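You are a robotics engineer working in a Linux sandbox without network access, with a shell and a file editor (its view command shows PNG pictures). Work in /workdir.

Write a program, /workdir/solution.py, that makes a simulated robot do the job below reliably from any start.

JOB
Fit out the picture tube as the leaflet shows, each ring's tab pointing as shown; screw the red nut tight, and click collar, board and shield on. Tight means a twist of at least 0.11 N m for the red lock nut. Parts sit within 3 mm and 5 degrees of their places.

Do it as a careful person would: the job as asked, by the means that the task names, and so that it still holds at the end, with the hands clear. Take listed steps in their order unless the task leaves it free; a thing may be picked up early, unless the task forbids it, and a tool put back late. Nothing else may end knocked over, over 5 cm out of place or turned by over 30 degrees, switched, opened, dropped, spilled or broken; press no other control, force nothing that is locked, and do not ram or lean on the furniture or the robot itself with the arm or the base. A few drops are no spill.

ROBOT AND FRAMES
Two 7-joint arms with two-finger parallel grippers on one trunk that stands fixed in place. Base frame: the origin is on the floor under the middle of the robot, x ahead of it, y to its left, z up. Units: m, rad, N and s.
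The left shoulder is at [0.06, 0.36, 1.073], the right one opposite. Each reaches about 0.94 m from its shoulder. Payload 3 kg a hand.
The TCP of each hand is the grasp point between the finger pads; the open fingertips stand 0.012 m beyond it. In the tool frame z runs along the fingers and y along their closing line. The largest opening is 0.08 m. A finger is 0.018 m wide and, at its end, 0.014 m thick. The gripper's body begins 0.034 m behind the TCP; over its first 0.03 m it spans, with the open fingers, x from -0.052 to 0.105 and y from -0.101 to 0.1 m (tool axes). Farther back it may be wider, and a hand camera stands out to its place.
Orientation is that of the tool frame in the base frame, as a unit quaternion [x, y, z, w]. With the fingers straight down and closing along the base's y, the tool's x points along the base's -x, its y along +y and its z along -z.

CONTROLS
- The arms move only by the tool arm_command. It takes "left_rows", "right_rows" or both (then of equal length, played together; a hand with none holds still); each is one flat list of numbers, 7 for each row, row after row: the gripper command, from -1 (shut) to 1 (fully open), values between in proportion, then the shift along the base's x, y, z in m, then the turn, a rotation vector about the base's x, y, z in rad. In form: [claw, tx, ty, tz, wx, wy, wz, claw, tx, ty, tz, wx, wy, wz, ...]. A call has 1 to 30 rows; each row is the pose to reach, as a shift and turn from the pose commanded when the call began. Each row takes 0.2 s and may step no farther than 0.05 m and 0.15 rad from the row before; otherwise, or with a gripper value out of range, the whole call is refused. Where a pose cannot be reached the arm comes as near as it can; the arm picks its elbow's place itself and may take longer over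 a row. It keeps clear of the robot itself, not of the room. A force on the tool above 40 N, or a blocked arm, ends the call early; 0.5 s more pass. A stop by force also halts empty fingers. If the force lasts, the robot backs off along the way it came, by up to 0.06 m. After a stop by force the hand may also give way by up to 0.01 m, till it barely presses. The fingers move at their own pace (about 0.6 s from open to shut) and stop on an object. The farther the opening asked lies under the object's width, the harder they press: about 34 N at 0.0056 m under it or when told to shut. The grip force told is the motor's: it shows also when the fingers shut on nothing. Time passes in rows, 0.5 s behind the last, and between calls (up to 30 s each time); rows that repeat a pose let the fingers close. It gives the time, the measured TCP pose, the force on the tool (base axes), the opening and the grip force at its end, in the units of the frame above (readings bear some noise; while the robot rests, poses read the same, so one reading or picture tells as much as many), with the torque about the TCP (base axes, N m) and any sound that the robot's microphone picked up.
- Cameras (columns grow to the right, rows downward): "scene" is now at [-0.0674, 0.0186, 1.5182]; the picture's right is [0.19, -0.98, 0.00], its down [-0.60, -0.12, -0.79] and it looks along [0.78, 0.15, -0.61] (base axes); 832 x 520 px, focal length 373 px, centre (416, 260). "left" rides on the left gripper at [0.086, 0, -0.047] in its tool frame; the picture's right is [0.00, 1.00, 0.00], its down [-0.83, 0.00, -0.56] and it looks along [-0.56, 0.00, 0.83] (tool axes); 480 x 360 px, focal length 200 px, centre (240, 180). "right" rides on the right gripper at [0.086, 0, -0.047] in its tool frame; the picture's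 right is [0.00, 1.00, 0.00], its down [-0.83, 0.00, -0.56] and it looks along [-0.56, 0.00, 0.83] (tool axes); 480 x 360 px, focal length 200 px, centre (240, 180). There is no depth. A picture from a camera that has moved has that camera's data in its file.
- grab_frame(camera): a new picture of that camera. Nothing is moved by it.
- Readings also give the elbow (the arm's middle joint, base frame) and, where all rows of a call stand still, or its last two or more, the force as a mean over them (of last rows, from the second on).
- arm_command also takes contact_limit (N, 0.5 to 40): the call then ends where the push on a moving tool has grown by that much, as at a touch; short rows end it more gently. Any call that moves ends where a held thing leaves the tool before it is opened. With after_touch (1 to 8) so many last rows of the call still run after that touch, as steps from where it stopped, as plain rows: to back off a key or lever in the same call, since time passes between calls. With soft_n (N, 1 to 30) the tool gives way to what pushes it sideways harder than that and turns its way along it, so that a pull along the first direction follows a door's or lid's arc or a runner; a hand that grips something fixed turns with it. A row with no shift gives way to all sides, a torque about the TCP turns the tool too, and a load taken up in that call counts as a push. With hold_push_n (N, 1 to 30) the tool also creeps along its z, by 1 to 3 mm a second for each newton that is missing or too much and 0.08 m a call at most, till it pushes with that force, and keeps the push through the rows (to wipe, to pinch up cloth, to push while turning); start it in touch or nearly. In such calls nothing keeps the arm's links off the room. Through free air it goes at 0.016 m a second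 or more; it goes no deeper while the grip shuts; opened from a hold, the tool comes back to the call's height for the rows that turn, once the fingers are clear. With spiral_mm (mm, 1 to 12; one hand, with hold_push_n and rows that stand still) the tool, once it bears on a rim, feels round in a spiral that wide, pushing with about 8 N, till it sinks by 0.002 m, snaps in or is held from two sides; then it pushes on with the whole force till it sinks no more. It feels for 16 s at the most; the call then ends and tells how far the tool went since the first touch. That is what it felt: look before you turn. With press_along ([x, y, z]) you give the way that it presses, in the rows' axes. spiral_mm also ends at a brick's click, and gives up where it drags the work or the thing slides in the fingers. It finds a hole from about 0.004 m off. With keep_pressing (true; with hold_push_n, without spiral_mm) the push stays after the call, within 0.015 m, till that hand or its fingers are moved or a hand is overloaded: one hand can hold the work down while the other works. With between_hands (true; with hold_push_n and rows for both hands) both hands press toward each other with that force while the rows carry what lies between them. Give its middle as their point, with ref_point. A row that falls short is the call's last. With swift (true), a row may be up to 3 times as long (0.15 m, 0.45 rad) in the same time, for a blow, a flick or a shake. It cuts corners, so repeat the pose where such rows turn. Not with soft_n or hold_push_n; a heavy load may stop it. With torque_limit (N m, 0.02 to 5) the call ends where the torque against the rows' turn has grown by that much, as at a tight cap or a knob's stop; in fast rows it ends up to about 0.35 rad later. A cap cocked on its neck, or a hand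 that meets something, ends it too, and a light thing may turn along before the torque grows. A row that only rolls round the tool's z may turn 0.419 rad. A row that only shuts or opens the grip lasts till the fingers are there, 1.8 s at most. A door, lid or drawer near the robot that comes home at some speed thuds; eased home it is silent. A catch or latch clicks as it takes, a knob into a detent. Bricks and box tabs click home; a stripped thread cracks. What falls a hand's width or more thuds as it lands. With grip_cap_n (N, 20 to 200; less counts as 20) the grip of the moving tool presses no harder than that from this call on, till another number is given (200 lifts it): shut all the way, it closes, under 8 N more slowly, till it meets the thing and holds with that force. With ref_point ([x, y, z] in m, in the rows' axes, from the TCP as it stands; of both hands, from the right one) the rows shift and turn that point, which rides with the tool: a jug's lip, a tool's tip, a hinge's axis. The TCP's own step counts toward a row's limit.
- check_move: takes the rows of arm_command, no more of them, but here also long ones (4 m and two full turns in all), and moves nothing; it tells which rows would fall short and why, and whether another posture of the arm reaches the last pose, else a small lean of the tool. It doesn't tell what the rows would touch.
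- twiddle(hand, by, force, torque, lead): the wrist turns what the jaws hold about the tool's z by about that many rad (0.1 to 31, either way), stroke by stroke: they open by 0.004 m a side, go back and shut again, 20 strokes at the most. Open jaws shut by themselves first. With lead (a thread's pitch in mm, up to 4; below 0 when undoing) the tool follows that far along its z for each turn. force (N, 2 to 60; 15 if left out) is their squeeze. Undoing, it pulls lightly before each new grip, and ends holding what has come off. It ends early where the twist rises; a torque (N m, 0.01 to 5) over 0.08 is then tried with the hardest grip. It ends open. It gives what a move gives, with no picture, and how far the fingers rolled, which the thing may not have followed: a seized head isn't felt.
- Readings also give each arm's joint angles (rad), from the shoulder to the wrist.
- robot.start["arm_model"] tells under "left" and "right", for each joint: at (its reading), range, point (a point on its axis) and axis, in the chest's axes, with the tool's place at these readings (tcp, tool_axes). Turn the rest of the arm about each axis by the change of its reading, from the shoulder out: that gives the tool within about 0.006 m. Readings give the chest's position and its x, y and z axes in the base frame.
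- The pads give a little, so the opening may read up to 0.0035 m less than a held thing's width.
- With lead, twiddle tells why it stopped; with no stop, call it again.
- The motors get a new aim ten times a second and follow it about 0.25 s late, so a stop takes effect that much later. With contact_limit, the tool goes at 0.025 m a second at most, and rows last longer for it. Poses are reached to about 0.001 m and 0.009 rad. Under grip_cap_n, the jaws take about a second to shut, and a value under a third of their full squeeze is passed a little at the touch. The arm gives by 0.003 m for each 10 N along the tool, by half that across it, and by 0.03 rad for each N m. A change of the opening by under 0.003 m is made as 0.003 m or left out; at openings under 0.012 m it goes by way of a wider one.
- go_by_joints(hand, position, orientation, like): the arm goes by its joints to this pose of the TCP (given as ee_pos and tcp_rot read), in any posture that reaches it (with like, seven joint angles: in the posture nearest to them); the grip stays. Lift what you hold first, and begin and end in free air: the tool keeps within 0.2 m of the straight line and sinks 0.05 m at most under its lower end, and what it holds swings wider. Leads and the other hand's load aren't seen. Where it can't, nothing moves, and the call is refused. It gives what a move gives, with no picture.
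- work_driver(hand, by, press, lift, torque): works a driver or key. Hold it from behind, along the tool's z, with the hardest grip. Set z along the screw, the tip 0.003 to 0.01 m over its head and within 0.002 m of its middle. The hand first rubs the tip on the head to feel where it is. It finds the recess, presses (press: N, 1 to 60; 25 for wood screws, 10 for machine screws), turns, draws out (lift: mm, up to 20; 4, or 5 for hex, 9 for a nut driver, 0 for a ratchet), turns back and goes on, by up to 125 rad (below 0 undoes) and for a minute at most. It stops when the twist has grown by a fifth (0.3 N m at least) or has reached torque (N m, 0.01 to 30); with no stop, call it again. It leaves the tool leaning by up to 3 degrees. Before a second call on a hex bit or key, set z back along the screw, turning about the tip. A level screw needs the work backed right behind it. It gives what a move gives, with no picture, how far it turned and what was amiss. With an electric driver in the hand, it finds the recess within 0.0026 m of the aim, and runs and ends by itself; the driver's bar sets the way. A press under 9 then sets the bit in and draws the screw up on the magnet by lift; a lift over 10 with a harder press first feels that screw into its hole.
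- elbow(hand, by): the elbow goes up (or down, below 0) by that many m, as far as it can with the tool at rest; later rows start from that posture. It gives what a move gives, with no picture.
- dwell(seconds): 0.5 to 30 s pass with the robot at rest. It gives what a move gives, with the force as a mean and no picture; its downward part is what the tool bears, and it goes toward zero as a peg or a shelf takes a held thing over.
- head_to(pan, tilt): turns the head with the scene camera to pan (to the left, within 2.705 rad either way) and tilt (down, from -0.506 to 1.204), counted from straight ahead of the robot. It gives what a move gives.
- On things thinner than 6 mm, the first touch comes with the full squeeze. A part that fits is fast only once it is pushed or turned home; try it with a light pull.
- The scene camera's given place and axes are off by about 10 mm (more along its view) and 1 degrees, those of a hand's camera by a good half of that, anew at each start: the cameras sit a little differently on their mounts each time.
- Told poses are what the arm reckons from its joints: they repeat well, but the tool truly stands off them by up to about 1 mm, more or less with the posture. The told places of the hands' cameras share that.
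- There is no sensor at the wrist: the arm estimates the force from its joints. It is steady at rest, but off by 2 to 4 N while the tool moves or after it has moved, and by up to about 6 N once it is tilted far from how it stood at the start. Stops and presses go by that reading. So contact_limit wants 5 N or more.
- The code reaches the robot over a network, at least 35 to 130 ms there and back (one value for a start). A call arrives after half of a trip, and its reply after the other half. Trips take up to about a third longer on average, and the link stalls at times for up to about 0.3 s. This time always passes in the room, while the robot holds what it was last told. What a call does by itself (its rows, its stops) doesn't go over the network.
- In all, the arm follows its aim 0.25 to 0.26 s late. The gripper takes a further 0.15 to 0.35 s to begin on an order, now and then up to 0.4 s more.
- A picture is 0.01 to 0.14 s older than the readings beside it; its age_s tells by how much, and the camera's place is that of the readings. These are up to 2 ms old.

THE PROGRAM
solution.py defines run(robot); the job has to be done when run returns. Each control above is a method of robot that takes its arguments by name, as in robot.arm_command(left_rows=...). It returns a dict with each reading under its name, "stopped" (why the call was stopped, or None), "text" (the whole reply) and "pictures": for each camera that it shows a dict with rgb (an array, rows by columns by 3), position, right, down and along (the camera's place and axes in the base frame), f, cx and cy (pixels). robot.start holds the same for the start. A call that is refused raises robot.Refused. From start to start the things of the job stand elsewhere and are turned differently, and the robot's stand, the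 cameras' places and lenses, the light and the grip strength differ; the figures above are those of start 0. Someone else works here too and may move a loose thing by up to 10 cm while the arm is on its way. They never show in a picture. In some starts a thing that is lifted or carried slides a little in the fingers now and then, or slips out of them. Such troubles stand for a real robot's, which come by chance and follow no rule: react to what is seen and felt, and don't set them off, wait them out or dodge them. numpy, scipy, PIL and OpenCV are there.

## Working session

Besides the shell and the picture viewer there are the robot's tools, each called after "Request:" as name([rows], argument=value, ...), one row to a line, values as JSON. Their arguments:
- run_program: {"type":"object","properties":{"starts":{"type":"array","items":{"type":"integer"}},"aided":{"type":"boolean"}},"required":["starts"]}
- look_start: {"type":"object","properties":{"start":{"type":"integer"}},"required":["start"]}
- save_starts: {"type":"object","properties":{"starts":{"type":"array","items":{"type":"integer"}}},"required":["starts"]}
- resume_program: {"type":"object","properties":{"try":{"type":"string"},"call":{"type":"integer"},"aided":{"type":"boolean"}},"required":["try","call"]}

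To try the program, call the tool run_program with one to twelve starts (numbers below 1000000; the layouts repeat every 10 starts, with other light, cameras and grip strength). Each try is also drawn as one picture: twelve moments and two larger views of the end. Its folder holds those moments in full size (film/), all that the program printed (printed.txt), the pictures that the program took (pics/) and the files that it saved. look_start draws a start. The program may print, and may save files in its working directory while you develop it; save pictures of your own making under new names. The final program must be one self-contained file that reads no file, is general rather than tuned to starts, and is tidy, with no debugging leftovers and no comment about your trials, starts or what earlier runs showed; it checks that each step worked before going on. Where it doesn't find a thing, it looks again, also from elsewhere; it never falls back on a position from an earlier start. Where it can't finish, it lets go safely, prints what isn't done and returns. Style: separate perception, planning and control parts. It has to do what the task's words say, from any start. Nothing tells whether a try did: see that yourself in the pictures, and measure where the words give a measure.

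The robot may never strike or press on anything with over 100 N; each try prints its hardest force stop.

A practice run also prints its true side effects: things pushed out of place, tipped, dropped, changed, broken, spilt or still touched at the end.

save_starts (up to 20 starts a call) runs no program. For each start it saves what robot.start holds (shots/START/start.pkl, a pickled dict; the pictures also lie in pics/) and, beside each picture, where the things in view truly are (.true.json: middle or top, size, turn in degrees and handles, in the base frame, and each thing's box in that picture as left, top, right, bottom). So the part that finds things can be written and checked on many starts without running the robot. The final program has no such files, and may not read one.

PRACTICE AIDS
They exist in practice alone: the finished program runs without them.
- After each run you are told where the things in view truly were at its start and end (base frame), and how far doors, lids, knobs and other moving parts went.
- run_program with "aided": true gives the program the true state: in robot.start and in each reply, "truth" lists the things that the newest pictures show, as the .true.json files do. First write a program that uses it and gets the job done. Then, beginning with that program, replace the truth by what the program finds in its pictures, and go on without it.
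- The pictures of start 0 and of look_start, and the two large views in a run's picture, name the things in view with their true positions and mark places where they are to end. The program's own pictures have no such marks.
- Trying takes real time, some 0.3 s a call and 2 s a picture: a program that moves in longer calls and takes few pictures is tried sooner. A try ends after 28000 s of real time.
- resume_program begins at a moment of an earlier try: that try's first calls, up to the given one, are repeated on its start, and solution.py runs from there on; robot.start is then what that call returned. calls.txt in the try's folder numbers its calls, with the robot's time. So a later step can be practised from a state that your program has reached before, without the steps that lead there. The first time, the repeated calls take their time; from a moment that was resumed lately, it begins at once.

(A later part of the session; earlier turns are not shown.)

```bash
cd /workdir && cat src/54_planner.py src/52_grasps.py
```

```text
def line(start, end, step=0.04, winding=0):
    """The rows from one tool pose to another; `winding` adds full turns to the shortest way round."""
    (yaw, lean), (end_yaw, end_lean) = yaw_and_lean(start), yaw_and_lean(end)
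    shift, turn = end[:3, 3] - start[:3, 3], wrap(end_yaw - yaw) + 2 * np.pi * winding
    count = int(max(norm(shift) / step, np.hypot(1.05 * turn, norm(end_lean - lean)) / 0.14)) + 1
    return [tool_pose(start[:3, 3] + k * shift, yaw + k * turn, lean + k * (end_lean - lean))
            for k in np.arange(1, count + 1) / count]


class Planner:
    """Chooses grasps, viewpoints and ways that keep the arms in reach and clear of the scene."""

    def __init__(self, scene, arms):
        self.scene, self.arms = scene, arms

    def clearances(self, centres, radii, without=None):
        """For each row of spheres, how far each sphere stays over the floor and from all else."""
        points = centres.reshape(-1, 3)
        over = (points[:, 2] - self.scene.floor(points)).reshape(centres.shape[:2]) - radii
        apart = self.scene.distance(points, without, np.tile(radii, len(centres)) + 0.03)
        return over, apart.reshape(centres.shape[:2]) - radii

    def rest_pose(self, arm):
        """Where an idle hand waits."""
        return tool_pose(np.r_[arm.chain.shoulder[:2] + (0.34, 0), self.scene.table.level + 0.33])

    def rate(self, arm, tools, gaps, without=None, lifts=(0.0, 0.05), costs=0.0, most=150):
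        """The cost of each tool pose with the way up from it; infinite if out of reach or in collision.

        Only the `most` poses that are easiest to reach are looked at closely.
        """
        tools = np.asarray(tools)
        costs, gaps = np.array(np.broadcast_to(costs, len(tools))), np.broadcast_to(gaps, len(tools))
        wrists = tools[:, :3, 3] - 0.2 * tools[:, :3, 2]
        costs[norm(wrists - arm.chain.shoulder) > 0.82] = np.inf
        for other in self.arms:
            costs[(norm(wrists[:, :2] - self.rest_pose(other)[:2, 3]) < 0.3) & (other is not arm)] = np.inf
        wanted = np.where(Chain.RADII > 0.02, 20 * MM, 7 * MM)
        for lift in lifts:
            chosen = np.flatnonzero(np.isfinite(costs))
            if len(chosen):
                joints, strain = arm.chain.solve(raised(tools[chosen], lift))
                costs[chosen] += strain / len(lifts)
                best = np.argsort(costs[chosen])[:most]
                costs[np.delete(chosen, best)] = np.inf
                chosen, joints = chosen[best], joints[best]
                over, apart = self.clearances(arm.chain.spheres(joints, gaps[chosen]), Chain.RADII, without)
                crowding = 3 * np.maximum(1 - apart / wanted, 0).max(1) ** 2
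                clear = (apart.min(1) > 0.7 * MM) & ((over - 3 * MM * (Chain.RADII > 0)).min(1) > -0.3 * MM)
                costs[chosen] += np.where(clear, crowding, np.inf)
        return costs

    def resting(self, part):
        """A part's pose, lifted out of the floor if it was seen slightly too low."""
        skin = np.r_[apply(part.frame, part.kind.skin), [part.frame[:3, 3]]]
        return raised(part.frame, np.clip((self.scene.floor(skin) - skin[:, 2]).max(), 0, 4 * MM))

    def release_pose(self, kind, goal, grasp_tool):
        """The tool pose at which a part bound for its seat `goal` is let go."""
        tool = goal @ grasp_tool
        lowest = self.scene.tube.frame[2, 3] + (0.087 if kind is COIL else LOWEST_OVER_NECK)
        if kind is NUT:
            tool = raised(tool, self.scene.tube.frame[2, 3] + THREAD_START - goal[2, 3])
        return raised(tool, max(lowest - tool[2, 3], 0))

    def hover_height(self, kind, seat):
        """How far over its seat a part is lined up."""
        top = self.scene.tube.frame[2, 3] + self.scene.tube.kind.height
        return top - seat[2, 3] + {COIL: 0.055, YOKE: 0.02}.get(kind, 0.012)

    def _transfers(self, arm, part, goals, fitting, goal_costs=0.0):
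        """The ways in which an arm can bring a part to one of the `goals`."""
        frame, grasps = self.resting(part), grasps_for(part.kind, fitting)
        costs = self.rate(arm, [frame @ grasp.tool for grasp in grasps], [grasp.opening for grasp in grasps],
                          part, costs=[grasp.cost + 2 * part.misses.count(grasp) for grasp in grasps], most=400)
        best = [i for i in np.argsort(costs)[:60 if fitting else 14] if np.isfinite(costs[i])]
        pairs = list(itertools.product([grasps[i] for i in best], goals))
        if not pairs:
            return []
        costs = np.add.outer(costs[best] + 0.4 * arm.parked, np.broadcast_to(goal_costs, len(goals))).ravel()
        costs += [0.15 * abs(wrap(yaw_of(goal) - yaw_of(frame))) for _, goal in pairs]
        tools = [self.release_pose(part.kind, goal, grasp.tool) if fitting else goal @ grasp.tool for grasp, goal in pairs]
        lift = self.hover_height(part.kind, goals[0]) + 0.015 if fitting else 0.05  # with some reach to spare
        lift -= tools[0][2, 3] - (goals[0] @ pairs[0][0].tool)[2, 3]
        gaps = [grasp.width + 6 * MM if fitting else grasp.opening for grasp, _ in pairs]
        costs = self.rate(arm, tools, gaps, part, (0.0, lift), costs, most=300)
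        return [Transfer(arm, *pair, fitting, cost) for pair, cost in zip(pairs, costs) if np.isfinite(cost)]

    def fitting(self, part):
        """The best transfer of a part straight to its seat, or None."""
        turns = np.arange(0, 2 * np.pi - 0.01, part.kind.period or 20 * DEG)
        goals = [self.scene.seat_of(part) @ upright((0, 0, 0), turn) for turn in turns]
        transfers = [transfer for arm in self.arms for transfer in self._transfers(arm, part, goals, True)]
        return min(transfers, key=lambda transfer: transfer.cost, default=None)

    def free_spots(self, arm, part):
        """Poses on the table or the ring board at which an arm may set a part down, and their costs."""
        table, radius = self.scene.table, part.kind.radius
        points = apply(table.frame, np.array(list(itertools.product(*(spread(-h, h, 0.01) for h in table.half), [0]))))
        points = points[(table.inset(points) > radius + 0.02) & (apply(inverse(table.frame), points)[:, 0] < 0.06 - radius)]
        points[:, 2] = self.scene.floor(points)
        rim = [self.scene.floor(points + (radius + 3 * MM) * heading(angle)) for angle in np.arange(8) * np.pi / 4]
        room = self.scene.distance(points + 6 * MM * UP, part) - radius
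        fitter = min(self.arms, key=lambda other: norm(self.scene.tube.frame[:3, 3] - other.chain.shoulder))
        stretch, own = (norm(points[:, :2] - some.chain.shoulder[:2]) for some in (fitter, arm))
        costs = (2 * np.maximum(1 - room / 0.05, 0) ** 2 + 2 * norm(points - part.frame[:3, 3])
                 + 40 * np.maximum(stretch - 0.74, 0) + 10 * np.maximum(own - 0.76, 0))
        costs[(np.abs(rim - points[:, 2]).max(0) > MM) | (room < 6 * MM) | (stretch > 0.79) | (own > 0.88)] = np.inf
        spots = []
        while len(spots) < 24 and np.isfinite(costs.min()):
            best = costs.argmin()
            spots.append((points[best] + MM * UP, costs[best]))
            costs[norm(points - points[best]) < 0.025] = np.inf
        turns = yaw_of(part.frame) + np.arange(12) * 30 * DEG
        return [upright(point, turn) for point, _ in spots for turn in turns], [cost for _, cost in spots for _ in turns]

    def shifting(self, part, sake=None):
        """The best transfer of a part to a free spot from where it can be fitted, or None.

        It may be shifted for the `sake` of another part, which then has to be free for fitting.
        """
        transfers = []
        for arm in self.arms:
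            goals, costs = self.free_spots(arm, part)
            transfers += self._transfers(arm, part, goals, False, costs)
        frame, tried, found = part.frame, [], []
        for transfer in sorted(transfers, key=lambda transfer: transfer.cost):
            if len(tried) < (8 if found else 40) and not any(transfer.goal is goal for goal in tried):
                tried.append(transfer.goal)
                part.frame = transfer.goal
                sequel = self.fitting(sake or part)
                if sequel:
                    found.append((transfer.cost + sequel.cost, len(found), transfer))
        part.frame = frame
        return min(found)[2] if found else None

    def awkwardness(self, part, points):
        """How hard a part would be to take at these points of the table: far off, or hemmed in."""
        stretch = np.min([norm(points[:, :2] - arm.chain.shoulder[:2]) for arm in self.arms], 0)
        room = self.scene.distance(points + 0.055 * UP, part, 0.2)
        return 30 * np.maximum(stretch - 0.74, 0) + 8 * np.maximum(1 - room / 0.13, 0) ** 2

    def dragging(self, part):
        """A Drag that brings a flat part to an easier place, or None."""
        if part.kind not in FLAT_TOPS:
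            return None
        foot = np.r_[part.frame[:2, 3], self.scene.table.level]
        shifts = np.array([length * heading(bearing * DEG)
                           for length in (0.02, 0.035, 0.05, 0.07, 0.1, 0.13) for bearing in range(0, 360, 12)])
        track = foot + np.multiply.outer(np.linspace(0, 1, 14), shifts)
        gain = self.awkwardness(part, foot[None]) - self.awkwardness(part, track[-1])
        points, skin = track.reshape(-1, 3), part.kind.skin
        for room, wanted in ((self.scene.distance(points + 12 * MM * UP, part), 0.9 * part.kind.radius),
                             (self.scene.off_plates(points), norm(skin[skin[:, 2] < PLATE, :2]).max() + 5 * MM)):
            squeeze = np.maximum(min(wanted, room[0]) - room.reshape(track.shape[:2]).min(0), 0) / wanted
            gain -= np.where(squeeze < 0.4, 12 * squeeze ** 2, np.inf)
        useful = (gain > 0.3) & (self.scene.table.inset(track[-1]) > part.kind.radius)
        frame, found = self.resting(part), []
        top = apply(frame, UP * FLAT_TOPS[part.kind])
        sites = apply(inverse(frame), top - 4 * MM * unit(shifts))  # behind the middle, lest the part tip
        slant = 2 * (1 + PRESSES[:, 2, 2])
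        for arm in self.arms:
            starts = self.rate(arm, shifted(PRESSES, top), 0.0, part, (0.0, 0.04), slant, most=1500)
            drags = [Drag(arm, sites[j], PRESSES[i], shifts[j], turn * DEG, starts[i] - 2 * gain[j] + abs(turn) / 60)
                     for i in np.argsort(starts)[:8] if np.isfinite(starts[i])
                     for j in np.flatnonzero(useful) for turn in (0, -20, 20, -40, 40)]
            for share in (1.0, 0.5, 0.25, 0.75, 0.0):
                if drags:
                    tools = [drag.tool(apply(frame, drag.site), share) for drag in drags]
                    for drag, cost in zip(drags, self.rate(arm, tools, 0.0, part, (0.0,), most=3000)):
                        drag.cost += cost / 2
                    drags = [drag for drag in drags if np.isfinite(drag.cost)]
            found += drags
        return min(found, key=lambda drag: drag.cost, default=None)

    def centring(self, coil):
        """A Drag that slides the coil to the middle of the tube's base, pressing where it sticks out."""
        shift = (self.scene.seat_of(coil) - coil.frame)[:3, 3] * [1, 1, 0]
        drags = []
        for site, along in zip(*COIL.shape[0].line(np.arange(0, 360, 10) * DEG)):
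            outward = coil.frame[:3, :3] @ np.cross(along, UP)
            askew = 1 + unit(coil.frame[:3, :3] @ (site * [1, 1, 0])) @ unit(shift)
            for lean, side in itertools.product((10, 20, 30), (1, -1)):
                press = tool_pose((0, 0, 0), np.arctan2(*(side * outward[1::-1])), (0, side * lean * DEG))
                press = press @ pose((-side * 4 * MM, 0, -FINGERTIP - COIL.shape[0].radius))
                drags += [Drag(arm, site, press, shift, 0.0, 6 * askew + lean / 30) for arm in self.arms]
        for arm in self.arms:
            mine = [drag for drag in drags if drag.arm is arm]
            for drag, cost in zip(mine, self.rate(arm, [drag.start(coil.frame) for drag in mine], Drag.opening, coil)):
                drag.cost += cost
        best = min(drags, key=lambda drag: drag.cost)
        if np.isinf(best.cost):
            raise Failed("no hand gets at the coil")
        return best

    def next_move(self, part):
        """The plan that brings a part to its seat, or else nearer to being fitted; None if there is none."""
        plan = self.fitting(part) or self.shifting(part)
        if plan is None or not plan.fits and plan.cost > 6:
            return self.dragging(part) or plan
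        return plan

    def still_good(self, part, plan):
        """Whether a plan can be carried out with the part where it is now known to lie."""
        gap = 0.0 if isinstance(plan, Drag) else plan.opening
        return self.rate(plan.arm, [plan.start(self.resting(part))], gap, part, (0.0, 0.04))[0] < max(plan.cost, 3) + 1

    def spot_for_load(self, arm):
        """A free pose on the table for the part that an arm holds, or else the one that it came from."""
        goals, costs = self.free_spots(arm, arm.load)
        if goals:
            tools = np.array(goals) @ inverse(arm.grip)
            costs = self.rate(arm, tools, arm.gap + 12 * MM, arm.load, (2 * MM, 0.04), costs)
            if np.isfinite(costs.min()):
                return goals[costs.argmin()]
        return arm.taken_at @ arm.grip

    def feasible(self, arm, tool):
        """Whether an arm can bring what it holds to a tool pose, if only just."""
        joints, strain = arm.chain.solve(tool[None])
        apart = self.clearances(arm.chain.spheres(joints, arm.gap), Chain.RADII, arm.load)[1]
        return np.isfinite(strain[0]) and apart.min() > -3 * MM

    @staticmethod
    def carried(part, grip):
        """The grip to reckon with in placing a part: the coil is left to droop, as it levels out on landing."""
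        if part.kind is not COIL:
            return grip
        level = pose(turn=(0, np.pi, 0))
        site = apply(inverse(grip), 7.8 * MM * UP)
        levelled = level @ upright(-7.8 * MM * UP, yaw_of(level @ grip)) @ pose(-site)
        return shifted(levelled, apply(grip - levelled, 5 * MM * UP) * [1, 1, 0])

    def wrench(self, nut):
        """The arm and the upright tool pose with which the nut is turned."""
        point = apply(self.scene.tube.frame, UP * (LOWEST_OVER_NECK + 4 * MM))
        arm = min(self.arms, key=lambda arm: norm(point - arm.chain.shoulder))
        tools = np.array([tool_pose(point, yaw * DEG) for yaw in range(0, 360, 15)])
        roll = arm.chain.solve(tools)[0][:, 6] - (arm.chain.low[6] + arm.chain.high[6]) / 2
        costs = self.rate(arm, tools, 52 * MM, nut, costs=np.abs(roll))
        if np.isinf(costs.min()):
            raise Failed("no hand gets round the nut")
        return arm, tools[costs.argmin()]

    def pinch(self, ring, frame):
        """The arm and the tool pose whose fingers, in shutting, sweep a ring's tab to where `frame` has it."""
        grasps = [Grasp((32, 0, 2.1), yaw, lean, 9.4, 9.5) for yaw in (0, 180) for lean in range(-40, 41, 8)]
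        options = []
        for arm in self.arms:
            costs = self.rate(arm, [frame @ grasp.tool for grasp in grasps], PINCH_OPENING, ring,
                              costs=[grasp.cost + 0.4 * arm.parked for grasp in grasps])
            options.append((costs.min(), arm, frame @ grasps[costs.argmin()].tool))
        cost, arm, tool = min(options, key=lambda option: option[0])
        if np.isinf(cost):
            raise Failed(f"no hand gets at the tab of the {ring.kind.name}")
        return arm, tool

    def glances(self, arm, part, target, gap):
        """The poses from which a part is looked at on the way to a tool pose; the last lies right over that."""
        options = list(itertools.product((-35, 35, -20, 20, 0), (0.085, 0.06)))
        tools = [nudged(target, np.r_[UP * height, UP * turn * DEG]) for turn, height in options]
        costs = self.rate(arm, tools, gap, None, (0.0,), [-abs(turn) / 35 - 10 * height for turn, height in options])
        return [tools[costs.argmin()]] * bool(np.isfinite(costs.min())) + [raised(target, 0.04)]

    def viewpoint(self, arm, point, distance, bearing, pitch):
        """A tool pose from which the camera sees a point, as near as may be to the wish.

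        The camera is to look along `bearing`, `pitch` away from straight down.
        """
        camera = arm.mount
        changes = np.array(list(itertools.product(np.arange(-6, 6) * 30, (-10, 0, 12, 24), (1, 1.2, 1.45, 1.75))))
        tools = []
        for turn, flatter, farther in changes:
            tool = tool_pose(point, bearing + turn * DEG, (0, np.arccos(camera[2, 2]) - pitch - flatter * DEG))
            tools.append(tool @ pose(-camera[:3, 3] - distance * farther * camera[:3, 2]))
        costs = np.abs(changes[:, 0]) / 40 + np.abs(changes[:, 1]) / 25 + 3 * (changes[:, 2] - 1)
        costs = self.rate(arm, tools, arm.gap, arm.load, (-0.015, 0.02), costs, most=200)
        return tools[costs.argmin()] if np.isfinite(costs.min()) else None

    def untwisted(self, arm):
        """The posture with the elbow up, if the arm's elbow has swung aside and there is room to bring it back."""
        joints, strain = arm.chain.solve(arm.aim[None])
        path = np.linspace(arm.joints, joints[0], 5)
        spheres = arm.chain.spheres(path, arm.gap)
        room = np.minimum(*self.clearances(spheres, Chain.RADII))[:, :-1].min()
        swung = norm(spheres[0, -1] - spheres[-1, -1]) > 0.03
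        return joints[0] if swung and room > 8 * MM and np.isfinite(strain[0]) and np.ptp(path, 0).max() < 1.2 else None

    def _load_points(self, arm):
        """Points of the held part in the tool frame, also as they would hang if it drooped."""
        if arm.load is None:
            return np.zeros((0, 3))
        skin = arm.load.kind.skin
        points = apply(arm.grip, skin[::len(skin) // 50 + 1])
        return np.r_[points, points + np.outer(0.25 * norm(points[:, :2]), UP)]

    def _way_cost(self, arm, tools):
        """The cost of a way (the first pose is its start); infinite if it is blocked."""
        tools = np.array(tools)
        joints, strain = arm.chain.solve(tools)
        stretch = norm(tools[:3, :3, 3] - 0.2 * tools[:3, :3, 2] - arm.chain.shoulder)
        strain[:3] = np.where(np.isinf(strain[:3]) & (stretch <= max(stretch[0], 0.7)), 0, strain[:3])
        if np.isinf(strain).any() or np.abs(np.diff(joints, axis=0)).max() > 0.7:
            return np.inf
        load = self._load_points(arm)
        centres = np.concatenate([arm.chain.spheres(joints, max(arm.gap, arm.opening)),
                                  load @ tools[:, :3, :3].transpose(0, 2, 1) + tools[:, None, :3, 3]], 1)
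        radii = np.r_[Chain.RADII, np.zeros(len(load))]
        clear = np.minimum(*self.clearances(centres, radii, arm.load)).min(1)
        for other in self.arms:
            if other is not arm:
                theirs = other.chain.spheres(other.joints[None], other.gap)[0]
                apart = norm(centres[:, radii > 0.01, None] - theirs[Chain.RADII > 0.01]) - Chain.RADII[Chain.RADII > 0.01]
                clear = np.minimum(clear, (apart.min(2) - radii[radii > 0.01]).min(1) - 0.02)
        steps = np.arange(len(clear))
        ends = np.minimum(clear[0] + 4 * MM * steps, clear[-1] + 4 * MM * steps[::-1])
        if (clear < np.minimum(12 * MM, ends - 6 * MM)).any():
            return np.inf
        cost = len(tools) + 12 * (np.maximum(1 - clear / 0.03, 0) ** 2).sum() + 0.5 * strain.sum()
        if arm.load is not None:  # what may slip is carried over the table, well within its edges
            cost += 60 * np.maximum(0.1 - self.scene.table.inset((tools @ arm.grip)[:, :3, 3]), 0).sum()
        return cost

    def _detour(self, arm, tool, height, pull, side=0.0, rise=1.0, lean=1.0):
        """Two stops that lead away from a tool pose.

        The first lies the share `rise` of the way up to `height` over the table.  The second lies at
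        that height, drawn in toward the shoulder and to the `side`, with that share of the lean.
        """
        climb = max(self.scene.table.level + height - tool[2, 3], 0)
        inward = unit((arm.chain.shoulder - tool[:3, 3]) * [1, 1, 0])
        tools = shifted(np.tile(raised(tool, rise * climb), (10, 1, 1)), np.outer(np.arange(10) * 0.02, inward))
        first = tools[np.argmin(arm.chain.solve(tools)[1] + 0.3 * np.arange(10))]
        position = first[:3, 3] + (1 - rise) * climb * UP + pull * inward + side * np.cross(UP, inward)
        yaw, tilt = yaw_and_lean(tool)
        return [first, tool_pose(position, yaw, lean * tilt)]

    def way(self, arm, goal):
        """Rows that take an arm from where it is to a tool pose through free air."""
        start = arm.aim
        joints = arm.chain.solve(np.array([start, goal]))[0]
        turn = wrap(yaw_and_lean(goal)[0] - yaw_and_lean(start)[0])
        winding = round((np.diff(joints[:, 0] - joints[:, 6])[0] * arm.chain.axes[0, 2] - turn) / (2 * np.pi))
        plain = [[option] * 2 for option in itertools.product((0.0, 0.12, 0.2, 0.27, 0.33, 0.39), (0.0, 0.1))]
        random = np.random.default_rng(0).uniform((0.1, -0.03, -0.12, 0, 0), (0.42, 0.2, 0.12, 1, 1), (400, 2, 5))
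        best, best_cost = None, np.inf
        for number, (leave, arrive) in enumerate([*plain, *random]):
            if best and number % 40 == len(plain) and best_cost < len(best) + 0.2 * number + 12:
                break
            stops = [start, *self._detour(arm, start, *leave), *self._detour(arm, goal, *arrive)[::-1], goal]
            rows = [row for leg, (first, second) in enumerate(zip(stops, stops[1:]))
                    if leg == 2 or norm(step_between(first, second)) > 1e-6
                    for row in line(first, second, winding=winding * (leg == 2))]
            cost = self._way_cost(arm, [start, *rows]) if len(rows) < best_cost else np.inf
            if cost < best_cost:
                best, best_cost = rows, cost
        if best is None:
            raise Failed(f"the {arm.hand} arm has no free way")
        return best


class Grasp:
    """A way to hold a part; `tool` is the tool's pose in the part's frame.

    The pads meet the part at `site`, `depth` beyond the tool point (both in mm), the camera lies
    opposite to the bearing `yaw`, and the hand leans by `lean` about the closing line.
    """

    def __init__(self, site, yaw, lean, depth, width, cost=0.0):
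        self.site, self.yaw, self.lean, self.width = np.array(site) * MM, yaw * DEG, lean * DEG, width * MM
        self.tool = tool_pose(self.site, self.yaw, (0, self.lean)) @ pose((0, 0, -depth * MM))
        self.opening = min(self.width + 14 * MM, 80 * MM)
        self.cost = cost + (lean / 25) ** 2


def round_grasps(kind, height, depths, width, leans):
    """Grasps from all sides but that of a tab; the first of the depths is the best."""
    yaws = [yaw for yaw in range(0, 360, 15) if kind not in RINGS or abs(wrap(yaw, 180)) <= 45]
    return [Grasp((0, 0, height), yaw, lean, depth, width, 0.5 * rank)
            for yaw in yaws for lean in leans for rank, depth in enumerate(depths)]


def flat_grasps(height, depths, sizes, offsets, leans):
    """Grasps across either side of a rectangle, at its middle or off it."""
    grasps = []
    for yaw, offset in itertools.product((0, 90, 180, 270), offsets):
        length, width = np.roll(sizes, yaw // 90)
        site = apply(upright(UP * height, yaw * DEG), np.array([offset, 0, 0]))
        cost = abs(offset) / 15 + 0.3 * (length < width)
        grasps += [Grasp(site, yaw, lean, depth, width, cost + 0.5 * rank)
                   for lean in leans for rank, depth in enumerate(depths)]
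    return grasps


def coil_grasps():
    """Grasps across the wire, off the middle of a side so that the palm passes the neck."""
    sides = [(side + sign * offset, cost) for side, offsets, cost in
             ((0, (30, 36), 0), (180, (30, 36), 0), (90, (25,), 1.5), (270, (25,), 1.5)) for offset in offsets for sign in (-1, 1)]
    bearings, costs = np.transpose(sides)
    return [Grasp(point / MM, np.arctan2(way[1], way[0]) / DEG + flip, 0, 7.8, 10, cost)
            for point, way, cost in zip(*COIL.shape[0].line(bearings * DEG), costs) for flip in (0, 180)]


@functools.lru_cache(maxsize=None)
def grasps_for(kind, fitting):
    """The grasps with which a kind of part can be fitted, or else those that can shift it."""
    steep = (0, -15, 15, -25, 25, -35, 35, -42, 42, -49, 49)
    slight = (0, -10, 10, -18, 18, -25, 25, -32, 32)
    if kind is COIL:
        return coil_grasps()
    if kind is YOKE and fitting:
        grasps = round_grasps(kind, 70, (7, 10.5), 28.6, (0, -10, 10))
        return [grasp for grasp in grasps if abs(wrap(grasp.yaw - np.pi)) < 50 * DEG]
    if kind is YOKE:
        return round_grasps(kind, 66, (4,), 28.6, steep)
    if kind is BOARD and fitting:
        return flat_grasps(13.75, (3, 6, 8.5), (66, 56), (0,), (0,))
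    if kind is BOARD:
        return flat_grasps(13.75, (3, 6, 8.5), (66, 56), (0, -12, 12, -20, 20), steep)
    if kind is SHIELD:
        return flat_grasps(9, (7, 9), (27.6, 37.6), (0,), (0,) if fitting else slight)
    if kind is COLLAR and fitting:  # the fingertips have to stay clear of the nut
        return [grasp for lean in slight[:5] for grasp in round_grasps(kind, 4.5, (10.3 + abs(lean) / 14,), 31.4, (lean,))]
    if kind is COLLAR:
        return round_grasps(kind, 4.5, (9, 10.5), 31.4, slight)
    if kind is NUT:
        return round_grasps(kind, 4.5, (7, 9), 39.4, slight)
    return round_grasps(kind, 2.1, (9.4, 10.6), 2 * kind.shape[0].radii[0] / MM, slight)


PINCH_OPENING = 40 * MM


def fingertips(gap):
    """The corners of the fingertips in the tool frame."""
    return np.array([(x, side * (gap / 2 + y), FINGERTIP)
                     for x in (-9 * MM, 9 * MM) for y in (0, 14 * MM) for side in (-1, 1)])


def squared(grip, grasp, kind):
    """A part's pose in the tool frame as the shut fingers leave it: centred, and flat against the pads."""
    wanted = inverse(grasp.tool)
    site = apply(grip, grasp.site)
    if kind not in RINGS:
        grip = wanted
    return shifted(grip, site * [1, 0, 1] - apply(grip, grasp.site))


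class Transfer:
    """A plan to take a part with an arm and a grasp, and to bring it to the pose `goal` (its seat if it `fits`)."""

    def __init__(self, arm, grasp, goal, fits, cost):
        self.arm, self.grasp, self.goal, self.fits, self.cost = arm, grasp, goal, fits, cost
        self.opening = grasp.opening

    def start(self, frame):
        return frame @ self.grasp.tool


def press_pose(yaw, lean):
    """The pose of the shut hand with the lowest part of its fingertips at the origin."""
    tool = tool_pose((0, 0, 0), yaw, lean)
    return tool @ pose((*np.sign(tool[2, :2].round(6)) * (8 * MM, 12 * MM), -FINGERTIP))


PRESSES = np.array([press_pose(yaw * DEG, np.array([side, lean]) * DEG) for yaw in range(0, 360, 10)
                    for lean in (-56, -42, -28, -14, 0, 14, 28, 35, 42, 49, 56, 63) for side in range(-40, 41, 8)])


class Drag:
    """A plan to slide a part under the shut fingertips, which press on `site` (in its frame) and `turn` on the way."""

    fits, opening = False, 14 * MM

    def __init__(self, arm, site, press, shift, turn, cost):
        self.arm, self.site, self.press, self.shift, self.turn, self.cost = arm, site, press, shift, turn, cost

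    def start(self, frame):
        return self.tool(apply(frame, self.site), 0)

    def tool(self, point, share):
        """The tool pose after a share of the way from `point`."""
        return upright(point + share * self.shift, share * self.turn) @ self.press
```

```bash
cd /workdir && cat src/60_control.py src/40_scene.py src/42_tracking.py src/20_parts.py src/00_head.py
```

```text
# ======================================================================================
# Control
# ======================================================================================

class Link:
    """The line to the robot; it keeps the latest readings and whether a click was heard."""

    def __init__(self, robot):
        self.robot, self.readings, self.clicked = robot, robot.start, False

    def call(self, control, **arguments):
        try:
            reply = getattr(self.robot, control)(**arguments)
        except self.robot.Refused as refusal:
            raise Failed(f"{control} was refused: {refusal}") from refusal
        if "left_ee_pos" in reply:
            self.readings = reply
        self.clicked |= "heard: snap" in reply["text"]
        return reply


class Arm:
    """One arm with its hand and camera.

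    `aim` is the pose that it was last told, `opening` the finger gap that it was last told,
    `load` the part that it holds, `grip` that part's pose in the tool frame, and `taken_at`
    the tool pose at which it took it.
    """

    GIVE = 0.62 * MM  # how far the aim lies beyond the tool for each newton of a push

    def __init__(self, link, hand):
        self.link, self.hand = link, hand
        start = link.readings
        chest = pose(start["chest position"], Rotation.from_matrix(np.transpose(start["chest axes"])).as_rotvec())
        self.chain = Chain(start["arm_model"][hand], chest)
        self.aim, self.opening = self.tool, self.gap
        self.mount = inverse(self.tool) @ camera_pose(start["pictures"][hand])
        self.load, self.grip, self.taken_at, self.parked = None, None, None, False

    def _read(self, name):
        return np.array(self.link.readings[f"{self.hand}_{name}"], float)

    @property
    def tool(self):
        return pose(self._read("ee_pos"), Rotation.from_quat(self._read("tcp_rot")).as_rotvec())

    @property
    def height(self):
        return self.tool[2, 3]

    @property
    def joints(self):
        return self._read("joint angles")

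    @property
    def gap(self):
        return float(self._read("finger_gap"))

    @property
    def force(self):
        return self._read("contact_force")

    def view(self, picture=None):
        if picture is None:
            picture = self.link.call("grab_frame", camera=self.hand)["pictures"][self.hand]
        return View(picture, self.hand, camera_pose(picture) @ inverse(self.mount), self.gap)

    def _send(self, steps, **options):
        """Plays rows, given as steps from the aim, and keeps the aim true to the arm."""
        claw = float(np.clip(self.opening / 0.04 - 1, -1, 1))
        rows = [float(number) for step in steps for number in (claw, *step)]
        reply = self.link.call("arm_command", **{f"{self.hand}_rows": rows}, **options)
        self.aim, self.parked = nudged(self.aim, steps[-1]), False
        off = step_between(self.aim, self.tool)
        if reply["stopped"] or norm(off[:3]) > 2 * MM:
            self.aim = nudged(self.aim, np.r_[off[:3], off[3:] * (1 if norm(off[3:]) > 0.02 else 0.2)])
        else:
            self.aim = nudged(self.aim, 0.15 * off)
        if self.load is not None and self.opening == 0 and ("thing left" in reply["text"] or self.gap < 3 * MM):
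            self.load.frame, self.load.lost = self.tool @ self.grip, True
            name, self.load = self.load.kind.name, None
            raise Failed(f"the {name} slipped out of the fingers")
        return reply

    def follow(self, tools, **options):
        """Goes through tool poses; returns the reason if it was stopped on the way."""
        tools = list(tools)
        while tools:
            steps, last = [], self.aim
            while tools and len(steps) < 30 and (not steps or norm(steps[-1][3:]) < 2.6):
                step = step_between(last, tools[0])
                excess = max(norm(step[:3]) / 0.048, norm(step[3:]) / 0.146)
                last = nudged(last, step / np.ceil(excess)) if excess > 1 else tools.pop(0)
                steps.append(step_between(self.aim, last))
            reply = self._send(steps, **options)
            off = step_between(last, self.tool)
            if reply["stopped"] or norm(off[:3]) > 0.012 or norm(off[3:]) > 0.08:
                return reply["stopped"] or "it fell short"
        return None

    def travel(self, tools):
        """Goes through tool poses in free air and comes to rest."""
        trouble = self.follow([*tools, tools[-1]])
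        if trouble:
            raise Failed(f"the {self.hand} arm did not get through ({trouble})")

    def take_posture(self, joints):
        """Brings the arm into another posture with the tool where it is."""
        reply = self.link.call("go_by_joints", hand=self.hand, position=self.aim[:3, 3].tolist(),
                               orientation=Rotation.from_matrix(self.aim[:3, :3]).as_quat().tolist(),
                               like=joints.tolist())
        if reply["stopped"]:
            self.aim = self.tool

    def move(self, tool, step=0.04):
        self.travel(line(self.aim, tool, step))

    def settle(self, tool):
        """Goes to a pose close by, as exactly as it can."""
        self.move(tool)
        for _ in range(2):
            off = step_between(self.tool, tool)
            if norm(off[:2]) < 0.3 * MM and norm(off[3:]) < 0.5 * DEG:
                break
            self._send([0.7 * off] * 2)

    def sink(self, level, beyond=0.0):
        """Lowers the tool gently to a level or `beyond` it; returns whether a touch stopped it.

        After a touch well over that level it goes on for as long as it gets deeper.
        """
        for _ in range(4):
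            before = self.height
            goal = raised(self.aim, min(level - beyond - self.aim[2, 3], 0))
            if self.follow(line(self.aim, goal, 3 * MM), contact_limit=6) is None:
                return False
            if self.height < level + 2.5 * MM or self.height > before - 2 * MM:
                break
        return True

    def set_fingers(self, opening):
        self.opening = opening
        self._send([np.zeros(6)] * 2)
        if opening > 0:
            self.load = None

    def press(self, force, tools=None, **options):
        """Pushes straight down for two seconds or while going through poses, then eases off."""
        steps = [step_between(self.aim, tool) for tool in tools] if tools else [np.zeros(6)] * 10
        if not self._send(steps, hold_push_n=force, press_along=[0, 0, -1], **options)["stopped"]:
            self._send([np.r_[UP * self.GIVE * self.force[2] * share, 0, 0, 0] for share in (0.5, 0.9, 0.9)])

    def twist(self, angle, torque):
        """Screws on what lies between the jaws; returns whether the torque was met."""
        reply = self.link.call("twiddle", hand=self.hand, by=angle, force=15, torque=torque, lead=1.0)
        self.aim, self.opening = self.tool, self.gap
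        return "rose to the torque" in reply["text"]


class Part(Body):
    """A thing of the job.  `views` holds the views taken of it where it now lies."""

    def __init__(self, kind, seat=None):
        super().__init__(kind, None)
        self.seat, self.lost, self.views, self.misses, self.inspections = seat, True, [], [], 0


class Scene:
    """What is known of the table and of all that is on it."""

    def __init__(self, table):
        self.table, self.clutter, self.fixtures = table, None, []
        self.tube, self.stands = Part(TUBE), [Part(kind) for kind in STANDS]
        self.parts = [Part(kind, seat) for kind, seat in LEAFLET]
        self.loose = list(self.parts)

    @property
    def things(self):
        return [self.tube, *self.loose, *self.stands]

    def others(self, *without):
        return [thing for thing in self.things if thing.frame is not None and thing not in without]

    def seat_of(self, part):
        return self.tube.frame @ part.seat

    def height_on_neck(self, part):
        """How far over its seat a part sits round the neck; infinite if it is elsewhere."""
        offset = part.frame[:3, 3] - self.seat_of(part)[:3, 3]
        return offset[2] if norm(offset[:2]) < 8 * MM else np.inf

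    def burdens(self, part):
        """The loose parts that lie on a part or against it."""
        return [other for other in self.loose if other is not part and other.frame is not None
                and part.distance(apply(other.frame, other.kind.skin), 0.01).min() < 3 * MM
                and other.frame[2, 3] > part.frame[2, 3] - 3 * MM]

    def mount(self, part):
        """From now on the part counts as a piece of the tube."""
        self.loose.remove(part)
        shape = self.tube.kind.shape + [Moved(solid, part.seat) for solid in part.kind.shape]
        self.tube.kind = Kind(TUBE.name, shape, TUBE.period, TUBE.mistakes)

    def off_plates(self, points):
        """How far points lie beside the nearest plate of a stand, as seen from above; negative over one."""
        plates = [Area(stand.frame, stand.kind.shape[0].high[:2]) for stand in self.stands if stand.frame is not None]
        return np.min([np.ones(len(points)), *(-plate.inset(points) for plate in plates)], 0)

    def floor(self, points):
        """The level of the table or of a stand's plate under each point."""
        return self.table.level + PLATE * (self.off_plates(points) < MM)

    def distance(self, points, without=None, reach=0.1):
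        """The distance of points from all but the floor; beyond `reach`, a lower bound of it.

        Walls are assumed behind the table and a little beyond its ends.  Till the things on it
        are mapped, the whole table counts as covered.
        """
        local = apply(inverse(self.table.frame), points)
        distances = np.minimum(self.table.half[0] - local[:, 0], self.table.half[1] + 0.23 - np.abs(local[:, 1]))
        if self.clutter is None:
            return np.minimum(distances, np.maximum(local[:, 2] - 0.24, -self.table.inset(points)))
        bodies = [Body(POSTS.get(thing.kind, thing.kind), thing.frame) for thing in self.others(without)] + self.fixtures
        return np.min([distances, self.clutter.distance(points), *(body.distance(points, reach) for body in bodies)], 0)


SEARCH_ORDER = [kind.name for kind in (TUBE, COIL, YOKE, BOARD, *RINGS, NUT, SPACER, COLLAR, *STANDS, SHIELD)]


def find_things(scene, things, views, area):
    """Searches an area for some lost things, the plainest first."""
    for name in SEARCH_ORDER:
        wanted = [thing for thing in things if thing.lost and thing.kind.name == name]
        if wanted:
            kind, known = wanted[0].kind, [thing for thing in scene.things if not thing.lost]
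            taken = [thing for thing in known
                     if COIL not in (kind, thing.kind) and (kind in STANDS) == (thing.kind in STANDS)]
            for thing, fit in zip(wanted, search(kind, views, area, known, taken, len(wanted))):
                thing.frame, thing.views, thing.lost = fit.frame, list(fit.views), False


def review(scene, views, area):
    """Checks that the things in an area show at their places, and searches it for those that do not."""
    for thing in scene.others():
        if area.inset(thing.frame[:3, 3]) > 0:
            near = best_views(views, thing.frame[:3, 3], 2)
            doubt = [MM, MM, MM, 0.2 * DEG, 0.2 * DEG, 0.5 * DEG]
            if near and not Fit(thing.kind, near, thing.frame, doubt, others=scene.others(thing), search=False).good:
                thing.lost = True
    if views:
        find_things(scene, scene.things, views, area)


def confirm(scene, part, views):
    """Measures a loose part anew in close views; it counts as lost if it is not where it was."""
    kind = SHINY.get(part.kind, part.kind) if np.isfinite(scene.height_on_neck(part)) else part.kind
    options = dict(others=scene.others(part), turned=kind is YOKE)
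    fit = measure(kind, views, part.frame, 4 * MM, **options)
    moved = norm(fit.frame[:3, 3] - part.frame[:3, 3])
    part.lost = not fit.good or moved > 12 * MM
    if not part.lost:
        part.views = views + part.views[:3] * bool(moved < 5 * MM)
        whole = measure(kind, part.views, fit.frame, 1.5 * MM, **options)
        part.frame = (whole if whole.support > 0.8 * fit.support else fit).frame


def level_axes(tool, point):
    """A pose at `point` with y along the hand's closing line and x level."""
    across = unit(np.cross(tool[:3, 1], UP))
    frame = pose(point)
    frame[:3, :3] = np.c_[across, tool[:3, 1], np.cross(across, tool[:3, 1])]
    return frame


def held_pose(scene, part, grip, view):
    """The pose of a held part in the tool frame, or None if it does not show there."""
    pivot = level_axes(view.tool, apply(view.tool, 7 * MM * UP))
    spin = 1 if part.kind.period else 0.01
    doubts = {"firm": [1 * MM, 0.3 * MM, 0.5 * MM, 0.7 * DEG, 2 * DEG, 2 * DEG * spin],
              "slid": [4 * MM, 0.5 * MM, 4 * MM, 1.5 * DEG, 12 * DEG, 5 * DEG * spin]}
    if part.kind is COIL:
        doubts["firm"][3:], doubts["slid"][3:] = np.array([(6, 2, 3), (12, 8, 6)]) * DEG
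    kind = SHINY.get(part.kind, part.kind)
    firm, slid = (Fit(kind, [view], view.tool @ grip, doubt, pivot, scene.others(part)) for doubt in doubts.values())
    fit = slid if slid.support > 0.6 and slid.merit - 0.02 * slid.surprise ** 2 > firm.merit + 0.12 else firm
    return inverse(view.tool) @ fit.frame if fit.good else None


def track_tube(scene, views, slack, hidden_by=()):
    """Measures the tube anew where it stands; it counts as lost if it is not there."""
    doubt = [slack, slack, slack if slack > 2 * MM else 0.05 * MM, 0.02 * DEG, 0.02 * DEG, 5 * slack]
    fit = Fit(scene.tube.kind, views, scene.tube.frame, doubt, others=[*scene.others(scene.tube), *hidden_by], search=slack > 2 * MM)
    scene.tube.lost = fit.merit < 0.75
    if not scene.tube.lost:
        scene.tube.frame = fit.frame


def fitted_pose(scene, part, goal, views):
    """Where a part that was brought to the tube has ended up, or None if it is not on the tube."""
    def fit(height, side, rise, tilt, turn):
        doubt = [side, side, rise, tilt, tilt, turn if part.kind.period else 0.1 * DEG]
        return Fit(part.kind, views, raised(goal, height), doubt, others=scene.others(part))
    play = 3 * MM if part.kind in (COIL, SHIELD) else 0.8 * MM
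    lean = min(10 * DEG, 8 * MM / part.kind.radius) if part.kind in (COIL, BOARD, SHIELD) else 1 * DEG
    fits = [fit(0.0, play / 2, 1.5 * MM, 0.7 * DEG, 5 * DEG)]
    fits[0].merit += 0.1
    fits += [fit(height, play, 5 * MM, lean, 15 * DEG) for height in (8 * MM, 20 * MM, 34 * MM)]
    best = max(fits, key=lambda fit: fit.merit + fit.good)
    return best.frame if best.good else None


def misfit(part, frame, goal):
    """How far a part is from its place; 1 is about as much as is allowed."""
    step = step_between(goal, frame)
    aside = norm(step[:2]) if part.kind is COIL else 0  # the neck centres all the others
    turn = abs(wrap(step[5], part.kind.period)) if part.kind.period else 0
    return max(aside / (2.7 * MM), abs(step[2]) / (4.5 * MM), norm(step[3:5]) / (6 * DEG), turn / (4.7 * DEG))


@functools.lru_cache(maxsize=None)
def hand_kind(gap):
    """The palm and the fingers of a hand in its tool frame, with the fingers `gap` mm apart."""
    shape = [Box(None, (-19, 19), (-101, 101), (-100, -34))]
    for side in (-1, 1):
        shape += [Box(None, (-9.5, 9.5), sorted((side * (gap / 2 - 0.5), side * (gap / 2 + 14))), (-10, 12)),
                  Box(None, (-11, 11), sorted((side * (gap / 2 + 1), side * (gap / 2 + 26))), (-34, -8))]
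    return Kind("hand", shape)


def magnet_ring(colour):
    return Kind(f"{colour} ring", [Cone(colour, 21.3, (0, 4.2), bore=14.8),
                                   Box(colour, (20.5, 36), (-4.75, 4.75), (0, 4.2))])


TUBE = Kind("tube", [
    Box("dark", (-85.4, 85.4), (-105.4, 105.4), (1.5, 20.6)),
    Box("dark", (-83.4, 83.4), (-103.4, 103.4), (0, 22), sharp=False),
    Box("dark", (-66, 66), (-80, 80), (22, 48), sharp=False),
    Box("dark", (-56, 56), (-68, 68), (48, 66), sharp=False),
    Cone("dark", (62, 45), (66, 88), sharp=False),
    Cone("grey", (45, 30), (88, 102), sharp=False),
    Cone("grey", (30, 17), (102, 118), sharp=False),
    Cone("grey", (17, 11), (118, 131), sharp=False),
    Cone("grey", 11.1, (131, 202.5)),
    Cone("grey", (11.1, 8), (202.5, 204.5), sharp=False),
    Cone("black", 4.7, (204.5, 214.2)),
    Box("red", (-57, -46), (-9, 9), (70, 84), sharp=False),
    *(Box(colour, (31, 44.7), (-5.75, 5.75), (92, 102.8), yaw=bearing * DEG)
      for colour, bearing in (("red", 0), ("black", 120), ("black", -120)))], mistakes=[np.pi])
COIL = Kind("coil", [Loop("blue", (76.3, 96.3), 5)], np.pi)
YOKE = Kind("yoke", [
    Cone("white", 42.5, (0, 4)),
    Cone("copper", 40.5, (4, 9)),
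    Cone("copper", (40.5, 27), (9, 16.5)),
    Cone("black", 26.5, (16.5, 36)),
    Cone("white", 22, (36, 40)),
    Cone("white", 14.3, (40, 76), bore=11.5),
    Box("tan", (23, 33.7), (-11.8, 11.8), (21, 35)),
    Box("white", (40, 44), (7, 11), (-6, 3)),
    Box("white", (40, 44), (-11, -7), (-6, 3))])
RINGS = PURPLE, GREEN, YELLOW = [magnet_ring(colour) for colour in ("purple", "green", "yellow")]
SPACER = Kind("spacer", [Cone("white", 19.5, (0, 4.2), bore=14.5)], 0)
NUT = Kind("nut", [Cone("red", 19.7, (0, 9), bore=14.6)], 0)
COLLAR = Kind("collar", [Cone("steel", 15.7, (8.8, 9), bore=11.3), Cone(None, 15.7, (0, 8.8), bore=11.3)], 0)
BOARD = Kind("board", [
    Cone("black", 9, (0, 13)),
    Box("brown", (-33, 33), (-28, 28), (13, 14.5)),
    Box("black", (-18, 6), (-17, 17), (14.5, 18.5)),
    Box("white", (25.7, 32.3), (-12, 12), (14.5, 22.5)),
    Cone("blue", 2.5, (14.5, 22.5), at=(28, 21)),
    Cone("blue", 2.5, (14.5, 22.5), at=(28, -21))], mistakes=[np.pi])
SHIELD = Kind("shield", [Box("steel", (-13.8, 13.8), (-18.8, 18.8), (13.4, 13.6)),
                         Box(None, (-13.8, 13.8), (-18.8, 18.8), (0, 13.4))], np.pi, [np.pi / 2])
STANDS = TRAY, YOKE_REST, BOARD_REST = [
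    Kind(name, [Box("pale", (-length / 2, length / 2), (-width / 2, width / 2), (0, 8)), *posts], period)
    for name, length, width, period, posts in (
        ("ring board", 185, 270, 2 * np.pi, [Cone("black", radius, z, at=(x, y))
                                             for x in (14, -54) for y in (-100, -33.3, 33.3, 100)
                                             for radius, z in ((16, (8, 16)), (14, (16, 18.5)))]),
        ("yoke rest", 100, 100, np.pi / 2, [Cone("black", 36, (8, 18)), Cone("black", 24, (18, 21))]),
        ("board rest", 70, 60, np.pi, [Cone("black", 3.5, (8, 16))]))]
POSTS = {kind: Kind("posts", kind.shape[1:]) for kind in STANDS}
PLATE = 8 * MM  # the thickness of the stands' plates

# The leaflet: each part with its place in the tube's frame, in the order of fitting.
LEAFLET = [(kind, upright(np.array([x, 0, z]) * MM, yaw * DEG)) for kind, x, z, yaw in (
    (COIL, 0, 22, 0), (YOKE, 0, 104, 0),
    (PURPLE, 0, 144, -90), (SPACER, 0, 148.2, 0),
    (GREEN, 0, 152.4, 0), (SPACER, 0, 156.6, 0),
    (YELLOW, 0, 160.8, 90), (SPACER, 0, 165, 0),
    (NUT, 0, 169.2, 0), (COLLAR, 0, 180, 0), (BOARD, 0, 205, 0), (SHIELD, -6, 219.7, 0))]
CLICKING = (COLLAR, BOARD, SHIELD)
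# The shiny parts take on the colours around them; these stand-ins keep only what does not change.
SHINY = {COLLAR: Kind("collar", [Cone(None, 15.7, (0, 9), bore=11.3)], 0),
         SHIELD: Kind("shield", [Box(None, (-13.8, 13.8), (-18.8, 18.8), (0, 13.6)),
                                 *(Cone("hole", 1.35, (13.5, 13.7), at=(7 * x, 7 * y))
                                   for x in range(-1, 2) for y in range(-2, 3))], np.pi)}
FLAT_TOPS = {BOARD: 18.5 * MM, SHIELD: 13.6 * MM}  # where fingertips can press on their middles
LATEST_TOUCH = {YOKE: 30 * MM, COLLAR: 5 * MM}  # how far over its seat a well-aimed part may first bear
THREAD_START = 174 * MM  # where the nut's underside meets the thread
LOWEST_OVER_NECK = 183.5 * MM  # the lowest tool point at which the palm clears the neck
PAST_NECK = 24.5 * MM  # the finger gap that lets the tips past the neck and onto the collar
FINGERTIP = 12.4 * MM  # beyond the tool point


"""Fit out the picture tube: coil, yoke, rings and spacers, nut, collar, board, shield.

The file has five parts: geometry (poses, solids, the parts' shapes), perception (what
the hand cameras show), planning (reach, clearance, grasps), control (arm commands)
and the job itself.  Lengths are in metres, angles in radians, poses are 4x4 matrices.
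"""
import contextlib
import functools
import itertools

import cv2
import numpy as np
from scipy import ndimage, sparse
from scipy.spatial.transform import Rotation

MM = 0.001
DEG = np.pi / 180
UP = np.array([0.0, 0.0, 1.0])
HANDS = ("left", "right")


class Failed(Exception):
    """A step did not work; the message says why."""


class Missing(Failed):
    """A thing does not show anywhere."""
```

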